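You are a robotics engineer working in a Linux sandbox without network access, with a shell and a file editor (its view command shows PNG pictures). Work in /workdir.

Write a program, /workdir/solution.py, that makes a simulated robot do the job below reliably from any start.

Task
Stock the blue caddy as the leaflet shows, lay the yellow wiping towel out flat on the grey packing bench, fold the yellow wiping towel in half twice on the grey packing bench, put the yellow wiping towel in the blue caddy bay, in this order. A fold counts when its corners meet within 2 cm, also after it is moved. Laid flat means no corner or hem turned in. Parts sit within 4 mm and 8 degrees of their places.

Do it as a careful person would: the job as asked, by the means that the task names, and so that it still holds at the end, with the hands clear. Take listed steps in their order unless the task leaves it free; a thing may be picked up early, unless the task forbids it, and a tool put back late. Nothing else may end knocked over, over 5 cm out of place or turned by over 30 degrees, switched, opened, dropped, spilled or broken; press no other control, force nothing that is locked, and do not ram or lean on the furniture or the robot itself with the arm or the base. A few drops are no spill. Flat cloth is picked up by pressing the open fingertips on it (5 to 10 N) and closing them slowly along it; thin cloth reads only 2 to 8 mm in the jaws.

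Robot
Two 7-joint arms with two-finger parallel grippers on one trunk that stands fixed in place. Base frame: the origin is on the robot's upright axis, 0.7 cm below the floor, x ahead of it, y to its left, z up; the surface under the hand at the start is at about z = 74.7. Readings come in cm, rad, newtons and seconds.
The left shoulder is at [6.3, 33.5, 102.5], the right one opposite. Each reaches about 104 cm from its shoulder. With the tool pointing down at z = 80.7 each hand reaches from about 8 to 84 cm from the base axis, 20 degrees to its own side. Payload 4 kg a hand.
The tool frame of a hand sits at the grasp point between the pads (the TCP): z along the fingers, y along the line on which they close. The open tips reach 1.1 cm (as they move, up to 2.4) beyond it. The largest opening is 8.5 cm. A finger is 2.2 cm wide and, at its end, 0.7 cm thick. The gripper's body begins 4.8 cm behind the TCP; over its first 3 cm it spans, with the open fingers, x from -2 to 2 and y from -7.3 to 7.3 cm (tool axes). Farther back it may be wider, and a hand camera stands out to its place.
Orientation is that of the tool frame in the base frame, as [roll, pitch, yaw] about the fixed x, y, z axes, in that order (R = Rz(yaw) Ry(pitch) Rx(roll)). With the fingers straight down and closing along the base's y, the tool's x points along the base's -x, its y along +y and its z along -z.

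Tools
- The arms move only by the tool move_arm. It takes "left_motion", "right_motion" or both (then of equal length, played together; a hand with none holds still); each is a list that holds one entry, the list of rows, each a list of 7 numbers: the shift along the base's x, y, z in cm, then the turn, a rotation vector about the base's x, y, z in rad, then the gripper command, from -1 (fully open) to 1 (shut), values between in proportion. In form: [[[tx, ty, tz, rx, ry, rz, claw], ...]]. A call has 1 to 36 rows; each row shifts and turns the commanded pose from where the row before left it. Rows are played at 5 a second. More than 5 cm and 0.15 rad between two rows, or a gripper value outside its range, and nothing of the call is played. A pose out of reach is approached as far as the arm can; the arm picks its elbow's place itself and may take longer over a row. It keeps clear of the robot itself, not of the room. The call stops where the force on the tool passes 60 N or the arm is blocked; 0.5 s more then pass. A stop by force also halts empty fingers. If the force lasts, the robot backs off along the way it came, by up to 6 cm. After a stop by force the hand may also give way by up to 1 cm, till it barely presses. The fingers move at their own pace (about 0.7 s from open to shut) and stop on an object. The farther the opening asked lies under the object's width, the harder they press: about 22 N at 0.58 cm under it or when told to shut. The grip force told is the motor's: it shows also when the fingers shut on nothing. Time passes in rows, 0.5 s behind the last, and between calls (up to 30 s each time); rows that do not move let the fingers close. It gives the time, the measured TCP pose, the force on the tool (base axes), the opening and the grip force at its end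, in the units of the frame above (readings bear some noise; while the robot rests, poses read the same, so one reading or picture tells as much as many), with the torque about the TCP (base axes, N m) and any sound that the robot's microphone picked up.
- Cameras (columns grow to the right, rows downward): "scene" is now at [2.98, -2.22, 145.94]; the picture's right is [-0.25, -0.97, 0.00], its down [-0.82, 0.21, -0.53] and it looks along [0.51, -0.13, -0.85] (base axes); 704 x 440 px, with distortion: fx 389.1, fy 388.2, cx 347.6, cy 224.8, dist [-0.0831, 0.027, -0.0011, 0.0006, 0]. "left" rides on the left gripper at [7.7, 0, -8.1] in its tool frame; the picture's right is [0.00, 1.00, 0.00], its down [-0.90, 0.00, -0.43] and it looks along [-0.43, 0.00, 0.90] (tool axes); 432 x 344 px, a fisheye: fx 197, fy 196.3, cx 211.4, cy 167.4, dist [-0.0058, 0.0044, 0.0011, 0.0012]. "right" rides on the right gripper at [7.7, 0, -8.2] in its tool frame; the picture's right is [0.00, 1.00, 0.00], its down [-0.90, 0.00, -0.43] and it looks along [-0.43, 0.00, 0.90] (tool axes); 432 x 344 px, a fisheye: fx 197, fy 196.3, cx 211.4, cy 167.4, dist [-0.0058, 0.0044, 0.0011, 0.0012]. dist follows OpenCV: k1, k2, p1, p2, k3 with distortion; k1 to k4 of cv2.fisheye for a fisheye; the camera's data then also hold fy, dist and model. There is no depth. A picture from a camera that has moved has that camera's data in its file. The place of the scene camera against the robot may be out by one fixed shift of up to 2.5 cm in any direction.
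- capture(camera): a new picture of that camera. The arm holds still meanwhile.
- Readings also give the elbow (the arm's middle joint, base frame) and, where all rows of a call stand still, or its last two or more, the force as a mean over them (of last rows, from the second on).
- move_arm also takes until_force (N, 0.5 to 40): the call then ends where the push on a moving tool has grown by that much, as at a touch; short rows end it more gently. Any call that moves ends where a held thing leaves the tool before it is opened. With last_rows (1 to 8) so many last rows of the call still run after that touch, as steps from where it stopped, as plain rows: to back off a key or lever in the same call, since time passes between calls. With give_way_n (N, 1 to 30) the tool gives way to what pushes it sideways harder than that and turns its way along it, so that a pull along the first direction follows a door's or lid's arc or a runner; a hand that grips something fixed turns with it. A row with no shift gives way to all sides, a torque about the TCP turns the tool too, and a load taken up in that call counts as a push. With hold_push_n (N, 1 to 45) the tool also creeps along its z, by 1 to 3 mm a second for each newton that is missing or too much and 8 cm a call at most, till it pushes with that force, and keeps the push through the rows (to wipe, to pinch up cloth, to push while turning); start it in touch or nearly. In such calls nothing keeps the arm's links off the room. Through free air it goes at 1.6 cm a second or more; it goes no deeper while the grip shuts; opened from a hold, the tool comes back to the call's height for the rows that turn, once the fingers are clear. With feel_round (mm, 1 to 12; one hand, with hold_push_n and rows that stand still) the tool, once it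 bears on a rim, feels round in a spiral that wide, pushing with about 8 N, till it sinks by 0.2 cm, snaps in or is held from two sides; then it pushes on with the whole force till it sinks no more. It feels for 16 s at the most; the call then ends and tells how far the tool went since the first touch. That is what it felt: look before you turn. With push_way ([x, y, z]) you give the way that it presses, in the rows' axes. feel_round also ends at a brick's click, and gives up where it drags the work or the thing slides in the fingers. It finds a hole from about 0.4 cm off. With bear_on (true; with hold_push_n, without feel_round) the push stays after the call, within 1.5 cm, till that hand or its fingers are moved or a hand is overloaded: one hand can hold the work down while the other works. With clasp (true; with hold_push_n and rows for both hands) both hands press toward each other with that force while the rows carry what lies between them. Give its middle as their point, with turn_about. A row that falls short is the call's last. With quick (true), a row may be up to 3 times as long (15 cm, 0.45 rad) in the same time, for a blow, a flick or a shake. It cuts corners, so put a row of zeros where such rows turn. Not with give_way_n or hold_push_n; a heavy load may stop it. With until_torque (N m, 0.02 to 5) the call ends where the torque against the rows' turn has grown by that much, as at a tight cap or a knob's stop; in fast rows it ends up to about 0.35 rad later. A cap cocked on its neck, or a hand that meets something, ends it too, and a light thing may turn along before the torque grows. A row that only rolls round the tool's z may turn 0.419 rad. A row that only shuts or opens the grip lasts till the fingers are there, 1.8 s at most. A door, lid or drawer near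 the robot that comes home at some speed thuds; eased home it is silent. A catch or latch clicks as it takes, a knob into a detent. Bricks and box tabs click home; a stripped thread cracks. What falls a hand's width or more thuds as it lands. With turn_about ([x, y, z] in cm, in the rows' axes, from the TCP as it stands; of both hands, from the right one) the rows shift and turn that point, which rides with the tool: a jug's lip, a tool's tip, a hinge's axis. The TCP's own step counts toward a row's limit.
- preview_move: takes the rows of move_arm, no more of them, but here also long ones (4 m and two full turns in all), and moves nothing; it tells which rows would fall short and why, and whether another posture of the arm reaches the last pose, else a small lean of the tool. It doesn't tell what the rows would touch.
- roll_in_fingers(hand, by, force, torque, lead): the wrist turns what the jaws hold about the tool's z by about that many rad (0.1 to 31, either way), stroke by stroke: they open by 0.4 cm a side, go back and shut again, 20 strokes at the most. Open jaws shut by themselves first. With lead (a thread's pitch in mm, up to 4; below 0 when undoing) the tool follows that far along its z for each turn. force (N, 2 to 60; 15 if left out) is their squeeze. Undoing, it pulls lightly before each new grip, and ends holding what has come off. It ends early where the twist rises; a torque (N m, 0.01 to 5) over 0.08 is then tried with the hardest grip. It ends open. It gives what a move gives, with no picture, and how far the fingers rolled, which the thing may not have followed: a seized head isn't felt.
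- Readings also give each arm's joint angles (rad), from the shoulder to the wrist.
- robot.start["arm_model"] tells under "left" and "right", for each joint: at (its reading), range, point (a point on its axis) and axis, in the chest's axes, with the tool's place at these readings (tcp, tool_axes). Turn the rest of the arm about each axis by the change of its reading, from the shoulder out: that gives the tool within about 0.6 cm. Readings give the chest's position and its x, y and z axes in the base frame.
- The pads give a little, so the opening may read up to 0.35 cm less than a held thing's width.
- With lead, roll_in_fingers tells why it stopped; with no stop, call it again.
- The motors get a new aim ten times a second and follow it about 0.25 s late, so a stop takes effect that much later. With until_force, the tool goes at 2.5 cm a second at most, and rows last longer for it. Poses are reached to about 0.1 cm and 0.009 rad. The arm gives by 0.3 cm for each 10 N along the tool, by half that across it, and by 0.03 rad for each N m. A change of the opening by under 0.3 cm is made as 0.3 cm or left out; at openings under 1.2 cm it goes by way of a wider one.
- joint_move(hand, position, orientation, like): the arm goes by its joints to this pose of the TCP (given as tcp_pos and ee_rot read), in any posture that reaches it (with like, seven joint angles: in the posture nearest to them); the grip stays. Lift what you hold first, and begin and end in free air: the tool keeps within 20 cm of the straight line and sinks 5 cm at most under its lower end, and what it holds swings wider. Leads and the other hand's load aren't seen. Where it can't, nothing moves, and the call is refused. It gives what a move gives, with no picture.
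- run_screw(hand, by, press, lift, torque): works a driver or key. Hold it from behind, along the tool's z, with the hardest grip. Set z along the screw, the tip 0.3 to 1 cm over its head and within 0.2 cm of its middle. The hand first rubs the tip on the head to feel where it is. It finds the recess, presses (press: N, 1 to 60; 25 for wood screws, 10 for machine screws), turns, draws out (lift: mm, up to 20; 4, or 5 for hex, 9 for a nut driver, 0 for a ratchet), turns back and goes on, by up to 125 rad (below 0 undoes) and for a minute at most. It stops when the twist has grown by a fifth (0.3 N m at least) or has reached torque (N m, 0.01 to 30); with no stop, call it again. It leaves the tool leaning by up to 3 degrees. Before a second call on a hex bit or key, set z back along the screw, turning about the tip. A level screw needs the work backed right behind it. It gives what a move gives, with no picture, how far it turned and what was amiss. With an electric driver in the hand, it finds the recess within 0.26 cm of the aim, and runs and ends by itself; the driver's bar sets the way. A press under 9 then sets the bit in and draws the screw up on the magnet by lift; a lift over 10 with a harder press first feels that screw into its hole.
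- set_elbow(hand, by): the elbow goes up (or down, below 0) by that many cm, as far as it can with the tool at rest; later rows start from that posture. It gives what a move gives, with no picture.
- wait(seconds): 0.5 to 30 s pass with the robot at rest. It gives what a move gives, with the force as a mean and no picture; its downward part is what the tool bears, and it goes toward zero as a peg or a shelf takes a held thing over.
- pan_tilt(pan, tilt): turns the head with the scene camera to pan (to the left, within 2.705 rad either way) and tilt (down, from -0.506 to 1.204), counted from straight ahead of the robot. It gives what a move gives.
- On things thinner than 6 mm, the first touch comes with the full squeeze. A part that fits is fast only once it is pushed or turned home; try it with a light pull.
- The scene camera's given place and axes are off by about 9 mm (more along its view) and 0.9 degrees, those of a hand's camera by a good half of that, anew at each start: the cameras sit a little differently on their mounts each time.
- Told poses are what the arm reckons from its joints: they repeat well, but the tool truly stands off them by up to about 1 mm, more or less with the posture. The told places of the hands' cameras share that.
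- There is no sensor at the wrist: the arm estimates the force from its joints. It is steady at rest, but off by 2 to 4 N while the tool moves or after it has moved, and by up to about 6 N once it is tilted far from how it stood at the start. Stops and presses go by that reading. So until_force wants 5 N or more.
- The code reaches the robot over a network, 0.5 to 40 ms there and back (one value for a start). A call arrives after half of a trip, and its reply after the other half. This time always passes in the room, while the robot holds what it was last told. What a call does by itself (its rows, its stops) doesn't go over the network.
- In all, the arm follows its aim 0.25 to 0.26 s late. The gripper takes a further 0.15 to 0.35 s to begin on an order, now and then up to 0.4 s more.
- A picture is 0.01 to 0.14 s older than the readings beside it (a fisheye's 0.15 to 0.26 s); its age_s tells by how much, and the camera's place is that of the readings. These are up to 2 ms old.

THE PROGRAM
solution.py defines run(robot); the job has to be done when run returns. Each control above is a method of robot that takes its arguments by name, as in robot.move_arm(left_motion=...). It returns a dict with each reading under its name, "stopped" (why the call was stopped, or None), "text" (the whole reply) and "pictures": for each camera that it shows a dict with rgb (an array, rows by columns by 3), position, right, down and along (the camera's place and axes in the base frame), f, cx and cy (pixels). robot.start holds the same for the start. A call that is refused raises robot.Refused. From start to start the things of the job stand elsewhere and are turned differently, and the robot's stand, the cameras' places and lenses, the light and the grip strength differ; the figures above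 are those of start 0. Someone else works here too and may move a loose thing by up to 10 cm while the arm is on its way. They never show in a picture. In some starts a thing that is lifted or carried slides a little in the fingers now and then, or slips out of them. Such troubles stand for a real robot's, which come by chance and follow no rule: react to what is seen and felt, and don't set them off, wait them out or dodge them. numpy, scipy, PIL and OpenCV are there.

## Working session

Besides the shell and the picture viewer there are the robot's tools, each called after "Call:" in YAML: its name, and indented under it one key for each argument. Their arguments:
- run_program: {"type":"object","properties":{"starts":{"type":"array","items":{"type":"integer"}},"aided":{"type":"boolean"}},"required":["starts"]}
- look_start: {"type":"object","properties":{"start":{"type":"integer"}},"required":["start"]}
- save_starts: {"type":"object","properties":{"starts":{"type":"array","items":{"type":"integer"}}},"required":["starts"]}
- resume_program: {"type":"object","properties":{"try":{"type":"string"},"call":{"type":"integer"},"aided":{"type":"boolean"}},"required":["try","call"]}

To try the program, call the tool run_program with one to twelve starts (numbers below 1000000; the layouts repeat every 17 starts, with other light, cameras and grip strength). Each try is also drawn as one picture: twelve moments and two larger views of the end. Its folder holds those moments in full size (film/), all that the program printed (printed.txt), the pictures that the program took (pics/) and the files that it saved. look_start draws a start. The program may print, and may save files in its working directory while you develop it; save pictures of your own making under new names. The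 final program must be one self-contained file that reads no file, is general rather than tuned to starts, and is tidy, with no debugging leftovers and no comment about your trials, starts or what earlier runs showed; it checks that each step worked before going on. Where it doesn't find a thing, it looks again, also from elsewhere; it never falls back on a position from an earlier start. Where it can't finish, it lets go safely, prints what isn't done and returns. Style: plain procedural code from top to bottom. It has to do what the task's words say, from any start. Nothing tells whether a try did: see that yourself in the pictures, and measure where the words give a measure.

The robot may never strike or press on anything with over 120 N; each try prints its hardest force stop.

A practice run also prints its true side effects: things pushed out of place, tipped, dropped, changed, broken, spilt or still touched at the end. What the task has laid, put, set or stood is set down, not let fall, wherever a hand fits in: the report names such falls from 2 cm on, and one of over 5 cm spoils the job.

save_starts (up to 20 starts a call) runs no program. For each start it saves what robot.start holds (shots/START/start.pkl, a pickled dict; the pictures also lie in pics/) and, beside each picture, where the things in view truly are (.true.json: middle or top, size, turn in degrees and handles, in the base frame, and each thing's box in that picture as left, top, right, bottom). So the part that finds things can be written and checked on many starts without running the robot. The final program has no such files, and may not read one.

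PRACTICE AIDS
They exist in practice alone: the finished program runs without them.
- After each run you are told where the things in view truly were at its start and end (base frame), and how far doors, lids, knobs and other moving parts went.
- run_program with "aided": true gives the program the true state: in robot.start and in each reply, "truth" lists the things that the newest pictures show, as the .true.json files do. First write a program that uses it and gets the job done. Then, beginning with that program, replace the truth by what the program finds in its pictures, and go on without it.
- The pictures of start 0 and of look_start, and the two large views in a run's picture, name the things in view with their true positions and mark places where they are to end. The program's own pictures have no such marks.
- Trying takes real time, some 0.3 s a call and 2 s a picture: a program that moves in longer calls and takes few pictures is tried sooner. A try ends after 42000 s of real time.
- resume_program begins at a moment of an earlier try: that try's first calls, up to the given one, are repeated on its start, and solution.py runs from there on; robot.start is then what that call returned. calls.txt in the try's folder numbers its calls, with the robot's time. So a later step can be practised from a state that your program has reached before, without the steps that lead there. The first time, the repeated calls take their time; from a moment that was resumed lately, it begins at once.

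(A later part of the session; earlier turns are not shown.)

```bash
cd /workdir && ls runs/061_start128 | head -20; cat dev/lg.sh; cat dev/tl.sh; cat dev/harness.py
```

```text
calls.txt
ck105.pkl
ck125.pkl
ck147.pkl
ck171.pkl
ck194.pkl
ck220.pkl
ck225.pkl
ck23.pkl
ck281.pkl
ck309.pkl
ck337.pkl
ck358.pkl
ck383.pkl
ck43.pkl
ck64.pkl
ck84.pkl
film
film.png
log.txt
#!/bin/bash
# dev/lg.sh RUN FROM TO : compact log between calls
awk -v a=$2 -v b=$3 '{if(match($0,/#[0-9]+/)) n=substr($0,RSTART+1,RLENGTH-1)+0} n>=a&&n<=b' /workdir/runs/$1*/log.txt | grep -v ' pic [0-9]* [lrs]' | sed 's/move_ //; s/ ey [-0-9.]*//g; s/  */ /g; s/\[ /[/g; s/\b0\././g; s/{until_force:/U/; s/{hold_push_n:/H/; s/; the commanded pose.*//' | cut -c1-${W:-170}
#!/bin/bash
# dev/tl.sh RUN... : towel story in one line per start
for a in "$@"; do for r in /workdir/runs/$a*; do echo -n "${r##*/}: "; grep ">> \(trail\|spread\|turn\|fold\|stow\|unfold\)\|PRINT\|^RES pinch\|^TW see\|^RES [bB]\|CRASH" $r/log.txt | sed 's/TW see \([0-9]*\).* open /p\1=/; s/ top.*//; s/RES pinch //; s/ at call /@/; s/; looking again//; s/PRINT \(towel\)\?//; s/>> //; s/\b0\././g; s/RES //; s/ z([^)]*)//; s/the towel //' | tr '\n' '|' | cut -c1-${W:-900}; echo; done; done

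# ===== development harness (not part of the final program) =====
import pickle as _pk, time as _time, os as _os, copy as _copy, traceback as _tb, builtins as _bi, json as _json
np.set_printoptions(precision=2,suppress=True,linewidth=200)
_D={'n':0,'pic':0,'truth':{}}
_NAMES={'hydrometer':'bulb hydrometer','water bottle':'top-up water bottle','grease tub':'terminal grease tub','soda bottle':'soda wash bottle','minus adapter':'minus post adapter','plus adapter':'plus post adapter','fuse tube':'spare fuse tube','brush':'terminal brush'}
def _fmt(a):
    if isinstance(a,(float,np.floating)): return f'{a:.2f}'
    if isinstance(a,(tuple,list)): return '('+' '.join(_fmt(b) for b in a)+')'
    if isinstance(a,dict): return 'view%s'%a.get('n') if 'rgb' in a else '{'+' '.join(f'{k}:{_fmt(v)}' for k,v in a.items())+'}'
    if isinstance(a,np.ndarray) and a.shape==(3,3): return 'R(%.0f,%.0f,%.0f)'%(np.degrees(heading(a[:,1]))-90,np.degrees(np.arctan2(a[2,0]*-1,-a[2,2])),np.degrees(np.arcsin(a[2,1].clip(-1,1))))
    if isinstance(a,np.ndarray) and a.size>16: return 'arr%s'%(a.shape,)
    if callable(a): return a.__name__
    return ' '.join(str(a).split())
def log(*a):
    if 'f' not in _D: _D['f']=open('log.txt','w')
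    _bi.print(*[_fmt(x) for x in a],file=_D['f'],flush=True)
def print(*a): log('PRINT',*a); _bi.print(*a)
def _state(): return _copy.deepcopy({k:v for k,v in S.items() if k not in('robot','clouds')})
def true_part(name):
    t=_D['truth'].get(_NAMES[name])
    return None if t is None else (to_bench(t['centre']),t['tilt'],t['yaw'])
class _Robot:
    def __init__(s,r): s.r=r; s.start=r.start; s.Refused=r.Refused
    def __getattr__(s,name):
        def f(**k):
            _D['n']+=1
            if _D['n']>_D.get('limit',1150) or _time.time()-_D.setdefault('t0',_time.time())>_D.get('real',7800): raise RuntimeError('dev limit')
            try: r=getattr(s.r,name)(**k)
            except s.Refused as e: log('!! REFUSED',_D['n'],name,str(e)); raise
            if name=='capture':
                _D['truth'].update({t['name']:t for t in r.get('truth') or []}); _D['last_truth']=r.get('truth'); return r
            hands=[h for h in HANDS if h+'_motion' in k or k.get('hand')==h]
            old=S['reading']; S['reading']=r
            log('   #%d'%_D['n'],name[:5],'t%.0f'%r['time_s'],*[x for h in hands for x in (h[0],*pose(h),'F',np.round(r[h+'_wrist_force']).astype(int),'w',opening(h),'q3',joint_angles(h)[2],'ey',to_bench(r[h+'_elbow'])[1])],{a:b for a,b in k.items() if a.startswith(('until','hold','feel','give'))} or '')
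            S['reading']=old
            x=[l for l in r['text'].split('\n') if not l.startswith(('time_s','left_','right_','chest','head pan','taken','left joints allow','right joints allow','stops so far')) and 'as was asked' not in l]
            if x: log('!! NOTE',_D['n'],' | '.join(x))
            return r
        return f
_make_view=make_view
def make_view(camera,picture):
    _D['pic']+=1; v=_make_view(camera,picture); v['n']=_D['pic']
    p=dict(picture); p['rgb']=cv2.imencode('.png',p['rgb'])[1]
    _pk.dump((camera,p,_state(),_D.get('last_truth')),open('v%03d.pkl'%_D['pic'],'wb')); log('   #%d pic'%_D['n'],_D['pic'],camera)
    return v
def _trace(name,args=9,mark=False):
    if name not in globals(): return
    g=globals()[name]
    def f(*a,**k):
        t=_time.process_time()
        if mark:
            log('>>',name,*a[:args],'at call',_D['n']); _pk.dump(_state(),open('ck%d.pkl'%_D['n'],'wb'))
        try: r=g(*a,**k)
        except Trouble as e: log('!! TROUBLE in',name,str(e)); raise
        log(' =',name,*a[:args],'->',r,'[%.1fs]'%(_time.process_time()-t)); return r
    f.__name__=name; globals()[name]=f
exec(open('/workdir/dev/traces.py').read())
_run=globals().get('dev_run') or run
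def run(robot):
    try: _run(_Robot(robot))
    except Exception as e: log('!! CRASH',_tb.format_exc()[-900:]); _bi.print('CRASH',repr(e)[:100])
def resume(robot,folder,call):
    S.clear(); S.update(_pk.load(open(f'/workdir/runs/{folder}/ck{call}.pkl','rb')),robot=robot,clouds={}); _D['n']=call
    if 'left_tcp_pos' in robot.start: S['reading']=robot.start
```

```bash
cd /workdir && for r in runs/061_*; do echo "== ${r##*start}: $(grep -h "^RES" $r/log.txt | sed 's/RES //; s/\b0\././g' | tr '\n' '|' | cut -c1-1100)"; done; cat src/p8a_handle.py
```

```text
== 128: pinch r .35|pinch l .73|pinch l .38|pinch l .38 r .45|pinch l .38 r .45|pinch l .38 r .38|f1 far (.6 .6) near (.3 .4)|pinch l .88 r .91|b92 est1.4 x(.6 1.0 .0) y(.7 .9 .3) z(2.0) GAP 1.3|pinch l .88|
== 129: pinch r .52|pinch l .40|pinch l .40|pinch l .48 r .44|pinch l .44 r .44|pinch l .40 r .52|f1 far (.2 .5) near (.3 .2)|pinch l 1.20 r .96|b92 est0.0 x(.1 .6 .2) y(.5 .2 -.5) z(2.3) GAP 1.0|pinch l 1.04|
== 130: pinch r .73|pinch l .80|pinch l .59|pinch l .49 r .45|pinch l .49 r .49|pinch l .45 r .63|f1 far (.7 1.0) near (.5 .2)|pinch l 1.33 r 1.29|b104 est1.6 x(.8 .9 -.4) y(1.0 1.1 1.0) z(2.1) GAP 1.5|pinch l 1.05|
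== 131: 
== 132: pinch r .43|pinch l 1.04|pinch l .43|pinch l .43 r .64|pinch l .43 r .43|f1 far (.5 .7) near (.4 .1)|pinch l 1.04 r 1.19|b89 est1.1 x(.4 .8 -.2) y(.7 .4 .4) z(2.1) GAP 1.0|pinch l .84|
== 133: pinch r .51|pinch l .39|pinch l .45|pinch l .45 r .63|pinch l .45 r .63|pinch l .39 r .45|pinch l .39 r .48|f1 far (1.4 3.5) near (1.0 3.7)|pinch l .99 r .99|b102 est3.0 x(1.6 1.0 .4) y(3.3 3.8 1.6) z(4.9) GAP 3.9|b105 est2.9 x(1.8 1.2 .5) y(3.3 3.8 1.7) z(4.9) GAP 4.0|b108 est2.4 x(2.5 2.2 1.1) y(2.9 3.3 2.4) z(4.3) GAP 4.0|b111 est2.4 x(2.6 2.3 1.2) y(2.8 3.2 2.3) z(4.3) GAP 3.9|pinch l .00|pinch l .39|pinch r .57|pinch l .39|pinch l .75 r .57|pinch r .51|pinch l .39|pinch l .45|pinch l .45 r .45|pinch l .39 r .39|f1 far (.4 .8) near (.4 .6)|pinch l .99 r 1.11|b144 est1.6 x(.3 .7 -.6) y(.9 .7 -.0) z(2.1) GAP 1.5|pinch l .87|
== 134: pinch r .65|pinch l .68|pinch l .40|pinch l .43 r .40|pinch l .40 r .40|f1 far (.6 .6) near (.7 1.0)|pinch l .86 r .79|b103 est2.0 x(.7 .8 -1.3) y(.6 1.1 .3) z(3.6) GAP 2.2|b106 est1.8 x(.7 .9 -1.1) y(.6 1.0 .6) z(3.6) GAP 2.0|pinch l .86|
== 135: pinch r .60|pinch l .84|pinch l .43|pinch l .43 r .48|pinch l .41 r .43|f1 far (.8 1.1) near (.7 .2)|pinch l .97 r .84|b101 est3.4 x(.8 .9 -1.2) y(1.0 1.1 .4) z(3.7) GAP 2.2|b104 est3.2 x(.7 .8 -1.0) y(1.0 1.2 .6) z(3.8) GAP 1.9|b107 est3.1 x(1.0 1.1 -.8) y(.8 .9 .8) z(3.8) GAP 1.9|b110 est3.0 x(1.0 1.1 -.7) y(.8 .9 .9) z(3.8) GAP 1.8|pinch l .41|pinch l .36 r .43|pinch r .69|pinch l .43|pinch l .41|pinch l .48 r .41|pinch l .52 r .64|f1 far (1.4 .4) near (1.1 1.3)|pinch l .80 r .76|b133 est1.5 x(1.4 1.5 .3) y(.4 .7 .1) z(2.5) GAP 1.7|pinch l .92|
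== 136: pinch r .45|pinch r .31|pinch l .39|pinch l .45|pinch l .39 r .39|pinch l .45 r .45|f1 far (.8 2.0) near (.8 1.6)|pinch l .87 r .64|b97 est2.6 x(.6 1.4 -.4) y(2.0 1.5 -.0) z(2.7) GAP 2.4|b100 est2.3 x(.7 1.5 -.2) y(2.0 1.4 .3) z(2.5) GAP 2.1|b103 est2.3 x(1.2 1.8 -.2) y(1.7 1.1 .5) z(2.5) GAP 2.1|b106 est2.0 x(1.2 1.7 -.1) y(1.7 1.1 .7) z(2.6) GAP 2.1|pinch l .87|
== 137: pinch r .40|pinch l .83|pinch l .48|pinch l .40 r .35|pinch l .40 r .45|pinch l .48 r .48|f1 far (1.4 .5) near (1.4 1.3)|pinch l .77 r .77|b92 est1.6 x(1.3 .8 .0) y(.4 .7 -.3) z(2.8) GAP 1.4|pinch l .96|
== 138: 
== 139: pinch r .43|pinch l .86|pinch l .39|pinch l .43 r .43|pinch l .39 r .43|f1 far (.9 1.0) near (.8 .7)|pinch l .82 r .86|b89 est1.8 x(.9 .8 -.7) y(.9 .8 .7) z(2.9) GAP 1.6|pinch l .66|
# ------------------------------------------------------- handling the towel
# A track is a list of (point, axes) for a pinched place of the towel; the jaws
# close along the first of the axes.  A kind of pinch is the opening that it
# begins with, whether one finger stays put, whether it is to take the top layer
# alone, and by how many degrees the jaws may be askew.

NO_LAYER, ONE_LAYER = 0.15, 0.72
ASKEW = 0, 12, -12, 25, -25
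AT_CORNER = 4.4, True, True, ASKEW
AT_TOP = 3.3, True, True, ASKEW
AT_HEM = 5.0, False, False, ASKEW
AT_MIDDLE = 5.0, False, False, (0,)
AT_END = 5.8, True, False, (0,)
STROKE = 8.0, True, False, ASKEW


def facing(degrees):
    return yawed(np.radians(degrees))


def track_poses(hand, grip, track):
    """Tool poses along a track; grip is the tool's orientation in the track's axes."""
    return [tip_pose(hand, point, axes @ grip) for point, axes in track]


def approach(track, kind):
    """A track, preceded by the way down of the open hand."""
    (point, axes), (width, one_sided) = track[0], kind[:2]
    return [(point - one_sided * width / 2 * axes[:, 0] + height * UP, axes) for height in (14, 0)] + track


def follow(hand, track, kind, grip):
    """Where the arm is at each step if the hand pinches with a grip and follows a track; None if it cannot."""
    holding = hand in S["pinched"]
    if not holding:
        p, R = track_poses(hand, grip, approach(track, kind)[1:2])[0]
        x, y, _ = ((S["laundry"] - p - tip_reach(0.0) * R[:, 2]) @ yawed(heading(R[:, 1]))).T
        if abs(R[2, 1]) > 0.03 or np.any(beyond(np.abs(x) - kind[0] / 2, np.abs(y) - PAD) < 1.5):
            return None
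    poses = track_poses(hand, grip, track[:1] * 2 + track if holding else approach(track, kind))
    poses += withdrawal(hand, *poses[-1])
    lifted = [(p + 1.2 * UP, R) for p, R in poses]
    if holding:
        q, ease = joint_angles(hand), path_ease(hand, joint_angles(hand), poses) + 0.5
    elif min(hand_room(lifted[:2], kind[0]), hand_room(lifted[2:], 2.5)) < 0.6:
        return None
    else:
        q, ease = best_posture(hand, poses)
    if ease < 0.5:
        return None
    balls = []
    for p, R in poses:
        solved = solve_arm(hand, q, p, R)
        q = q if solved is None else solved
        balls.append(arm_balls(hand, q))
    return balls


def plan_pinch(tracks, kind):
    """Grips with which the hands can follow tracks without meeting each other, or None; a hand that holds keeps its."""
    options = itertools.product(kind[3], range(-48, 49, 8), (90, 270), sorted(tracks))
    options = sorted(options, key=lambda o: (2 * abs(o[0]) + abs(o[1])) * (2 if o[3] == "left" else 1))
    grips, found = [(hand, grip) for hand, grip in S["pinched"].items() if hand in tracks], []
    grips += [(hand, tool_down(skew + flip, lean)) for skew, lean, flip, hand in options if hand not in S["pinched"]]
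    for hand, grip in grips:
        balls = follow(hand, tracks[hand], kind, grip)
        if balls is None:
            continue
        if len(tracks) == 1 and ball_room(balls[:3], other_arm(hand)) > 1:
            return {hand: grip}
        for other, other_grip, other_balls in found:
            if other != hand and ball_room(balls, other_balls) > 1.5:
                return {hand: grip, other: other_grip}
        found.append((hand, grip, balls))
    return None


def sweep(hands, push, width, one_sided):
    """Bear on the cloth with the fingertips and go slowly to an opening, in stages that renew the push."""
    for hand in hands:
        shift_hand(hand, -UP * pose(hand)[0][2], step=0.25, until_force=6)
    first, places = S["jaws"][hand], {hand: pose(hand)[0] for hand in hands}
    stages = np.linspace(first, width, int(abs(width - first) / 1.9) + 2)
    for before, after in zip(stages, stages[1:]):
        paths, widths = {}, [before] * 3 + list(np.linspace(before, after, 5))
        for hand in hands:
            p, R = pose(hand)
            start, way = vec(*places[hand][:2], p[2]), one_sided * R @ S["pinched"][hand][0]
            paths[hand] = [(start + (first - was) / 2 * way, R, to) for was, to in zip(widths, widths[1:] + [after])]
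        with contextlib.suppress(Slip):
            glide(paths, rest=1, hold_push_n=push, push_way=[0, 0, -1])
    command("move_arm", **{hand + "_motion": [[[0] * 6 + [1 - 2 * width / WIDEST]] * 2] for hand in hands})


def check_unmoved(hand):
    """Make sure, with a hand's camera, that the towel still lies where it was seen; it is not doubted twice running."""
    if "towel" in S["doubted"]:
        S["doubted"].remove("towel")
        return
    view, outline = look(hand), S["towel"][::5]
    inward = np.cross(UP, unit(np.roll(outline, -1, 0) - np.roll(outline, 1, 0)))
    in_front = np.sum(inward * (outline - camera_pose(view)[0]), 1) > 0
    shifts = grid(np.arange(-10, 11), np.arange(-10, 11), [0]).reshape(-1, 1, 3)
    inside, seen = colour_at([view], outline + 1.2 * inward + shifts, "towel")
    outside, _ = colour_at([view], (outline - 1.5 * inward)[in_front] + shifts, "towel")
    misses = (np.sum((seen > 0) & (inside < 0.3), 1) + np.sum(outside > 0.7, 1)) / (seen.sum(1) + 20)
    if misses[len(shifts) // 2] > misses.min() + 0.2:
        S["doubted"].append("towel")
        raise Trouble("the towel is no longer where it was")


def thin_out(hand):
    """Grip a pinched ridge higher and higher, till the layers inside it are left out."""
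    p, R = pose(hand)
    for height in (1.4, 1.8, 2.15, 2.5):
        if opening(hand) > ONE_LAYER:
            with contextlib.suppress(Slip):
                glide({hand: [(*pose(hand), 2.0)] * 3 + [(p + height * UP, R)] * 2})
            set_jaws([hand], 0.0, 0.0)


def pinch(options, kind):
    """Pinch up the towel at the beginning of the first set of tracks that the hands can follow; returns that set."""
    for tracks in options:
        grips = plan_pinch(tracks, kind)
        if grips:
            break
    else:
        raise NoWay("the towel cannot be reached there")
    width, one_sided, top_alone, _ = kind
    hands = [hand for hand in tracks if hand not in S["pinched"]]
    poses = {hand: track_poses(hand, grips[hand], approach(tracks[hand], kind)) for hand in hands}
    set_jaws(hands, width)
    for hand in hands:
        travel(hand, poses[hand])
    if not S["pinched"]:
        check_unmoved(hands[0])
    S["pinched"].update(grips)
    glide({hand: [(poses[hand][1][0] + 3.0 * UP, poses[hand][1][1])] for hand in hands}, step=3.0, rest=1)
    sweep(hands, 8, 0.0, one_sided)
    for hand in hands:
        if top_alone:
            thin_out(hand)
        if opening(hand) < NO_LAYER:
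            raise Trouble(f"the {hand} hand did not get the towel")
    return tracks


def carry(tracks, first=0, last=None, step=2.0, rest=0):
    """Move the pinched places of the towel along a part of their tracks."""
    glide({hand: track_poses(hand, S["pinched"][hand], tracks[hand][first:last]) for hand in tracks}, step, rest)
    if any(opening(hand) < NO_LAYER for hand in tracks):
        raise Slip("the towel slipped out of the fingers")


def withdrawal(hand, p, R):
    """Poses on which a hand draws its fingers off the cloth and rises, bringing its jaws level."""
    level = turn(unit(np.cross(UP, R[:, 1])) * np.arctan2(R[2, 1], length(R[:2, 1]))) @ R
    return [(p - 3.5 * R[:, 2], R), tip_pose(hand, (p - 3.5 * R[:, 2]) * [1, 1, 0] + 17 * UP, level)]


def release(hands, width=4.0, push=0.0):
    """Let go of the towel; to smooth ridges out, the fingers may bear on it with a push while they open."""
    if push:
        sweep(hands, push, width, True)
    paths, rises = {}, {}
    for hand in hands:
        p, R = pose(hand)
        raised = p + UP * abs(R[2, 1]) * (width - opening(hand)) / 2
        back, up = withdrawal(hand, raised, R)
        paths[hand] = [(p, R, max(width / 2, S["jaws"][hand])), ((p + raised) / 2, R, width)] + [(raised, R)] * 3 + [back]
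        rises[hand] = [up]
        del S["pinched"][hand]
    glide(paths, step=1.0)
    glide(rises)


def smooth_out(point, toward):
    """Pin the towel at a point with one finger of the left hand, and stroke it with the other toward a second point."""
    track = [(point, yawed(heading(point - toward)))]
    grips = plan_pinch({"left": track}, STROKE)
    if not grips:
        raise NoWay("the towel cannot be reached there")
    poses = track_poses("left", grips["left"], approach(track, STROKE))
    set_jaws(["left"], 1.3)
    travel("left", poses)
    S["pinched"].update(grips)
    glide({"left": [(poses[2][0] + 4.5 * UP, poses[2][1])]}, step=3.0, rest=1)
    release(["left"], STROKE[0], push=8)


def wipe(ends, stroke):
    """Let go at the ends of tracks and stroke on from there; the rear finger goes by (ahead, height, opening)."""
    paths = {hand: [] for hand in ends}
    for hand, (end, axes) in ends.items():
        grip = S["pinched"].pop(hand)
        for ahead, height, width in stroke:
            p, R = tip_pose(hand, (end + (ahead + width / 2) * axes[:, 0]) * [1, 1, 0] + height * UP, axes @ grip)
            p += width / 2 * (R @ grip[0] - axes[:, 0]) + (tip_reach(0) - tip_reach(width)) * R[:, 2]
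            paths[hand].append((p + 0.75 * abs(R[2, 1]) * UP, R, width))
    glide(paths, step=0.8, rest=1)
    glide({hand: withdrawal(hand, *pose(hand)) for hand in ends})


def put_down_towel():
    """After trouble: lay what the hands hold of the towel on the bench, and take them up."""
    low = [hand for hand in S["pinched"] if opening(hand) < NO_LAYER or pose(hand)[0][2] < 7]
    for hand in sorted(HANDS, key=lambda hand: hand not in low):
        with contextlib.suppress(Trouble):
            if hand in low:
                release([hand], 5.0)
        with contextlib.suppress(Trouble):
            if hand not in S["pinched"]:
                park(hand)
    paths, places = {}, {hand: pose(hand)[0] for hand in S["pinched"]}
    for hand, p in places.items():
        slack = S["site"] + 0.8 * (p - np.mean(list(places.values()), 0)) * [1, 1, 0]
        paths[hand] = [tip_pose(hand, slack + offset, pose(hand)[1]) for offset in ((8, 0, p[2]), (-10, 0, 4))]
    if paths:
        with contextlib.suppress(Trouble):
            glide(paths, step=2.0)
        with contextlib.suppress(Trouble):
            release(list(paths))


def laying(end, axes, degrees, drop, drag, end_height=0.9):
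    """A track that lays down cloth which hangs by drop, and drags it, so that it stretches from end toward degrees."""
    way = drop + drag
    return [(end + distance * flat_way(degrees) + max(height, end_height) * UP, axes) for distance, height in
            ((way + 1.5, drop + 3), (way, drop), (0.5 * way, 0.5 * drop), (0.17 * way, 0.12 * drop), (0, 0))]


def by_corner(place, inward, hem):
    """Where to pinch by a corner, sweeping along its hem to the left (1) or right (-1) of the way inward."""
    axes = yawed(heading(inward) + hem * np.pi / 4)
    return place + axes @ vec(AT_CORNER[0] + 1.2, -1.3 * hem, 0), axes
```

```bash
cd /workdir && sed 's/move_ //' runs/061_start131/log.txt | cut -c1-220 | head -40; cat runs/061_start131/printed.txt | tail -5; ls runs/061_start131; grep -h "^   #\([3-9]\|1[0-4]\) .* l " runs/061_start13[0-3]/log.txt | sed 's/F \[.*\] w//' | cut -c1-120
```

```text
#1 pic 1 scene
#2 joint t7 r [-17.55 -77.58 34.04] R(-202,-0,-0) F [ 2 1 -1] w 8.52 q3 0.02 ey -65.20 
#3 t9 l [-2.94 -0.07 27.92] R(-12,-0,0) F [0 0 1] w 8.52 q3 0.28 ey 1.63 
#4 joint t18 l [-0.99 -0.03 26. ] R(-180,0,-0) F [0 0 1] w 8.52 q3 -0.02 ey 3.91 
#5 pic 2 left
#6 t21 l [ 4.02 0.04 14.93] R(-180,12,0) F [0 1 1] w 8.52 q3 -0.02 ey 4.05 
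#7 pic 3 left
#8 joint t24 l [ 8.01 -0.05 12.05] R(-180,-20,-0) F [1 2 1] w 8.52 q3 -0.34 ey 8.22 
#9 pic 4 left
#10 t27 l [ 7.93 -1.93 12.02] R(-230,-10,0) F [0 0 1] w 8.52 q3 -0.93 ey 19.86 
#11 pic 5 left
#12 t29 l [ 9.82 -1.98 13.25] R(-262,-17,-2) F [0 0 0] w 8.52 q3 -1.11 ey 25.70 
!! NOTE 12 the left upper arm leant on something, up to 74 N | hardest press of base, trunk or arm so far: 72 N | stopped in row 7 (left hand): the arm was blocked (upper arm on something outside); the commanded pose is 
!! TROUBLE in measure_frame a move was stopped: stopped in row 7 (left hand): the arm was blocked (upper arm on something outside); the commanded pose is now the measured one
PRINT Stopped, as a move was stopped: stopped in row 7 (left hand): the arm was blocked (upper arm on something outside); the commanded pose is now the measured one. Not done: stocking the hydrometer, stocking the water 
Stopped, as a move was stopped: stopped in row 7 (left hand): the arm was blocked (upper arm on something outside); the commanded pose is now the measured one.  Not done: stocking the hydrometer, stocking the water bottle, stocking the grease tub, stocking the soda bottle, stocking the minus adapter, stocking the plus adapter, stocking the fuse tube, stocking the brush, folding and stowing the towel.
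calls.txt
film
film.png
log.txt
pics
printed.txt
solution.py
v001.pkl
v002.pkl
v003.pkl
v004.pkl
v005.pkl
```

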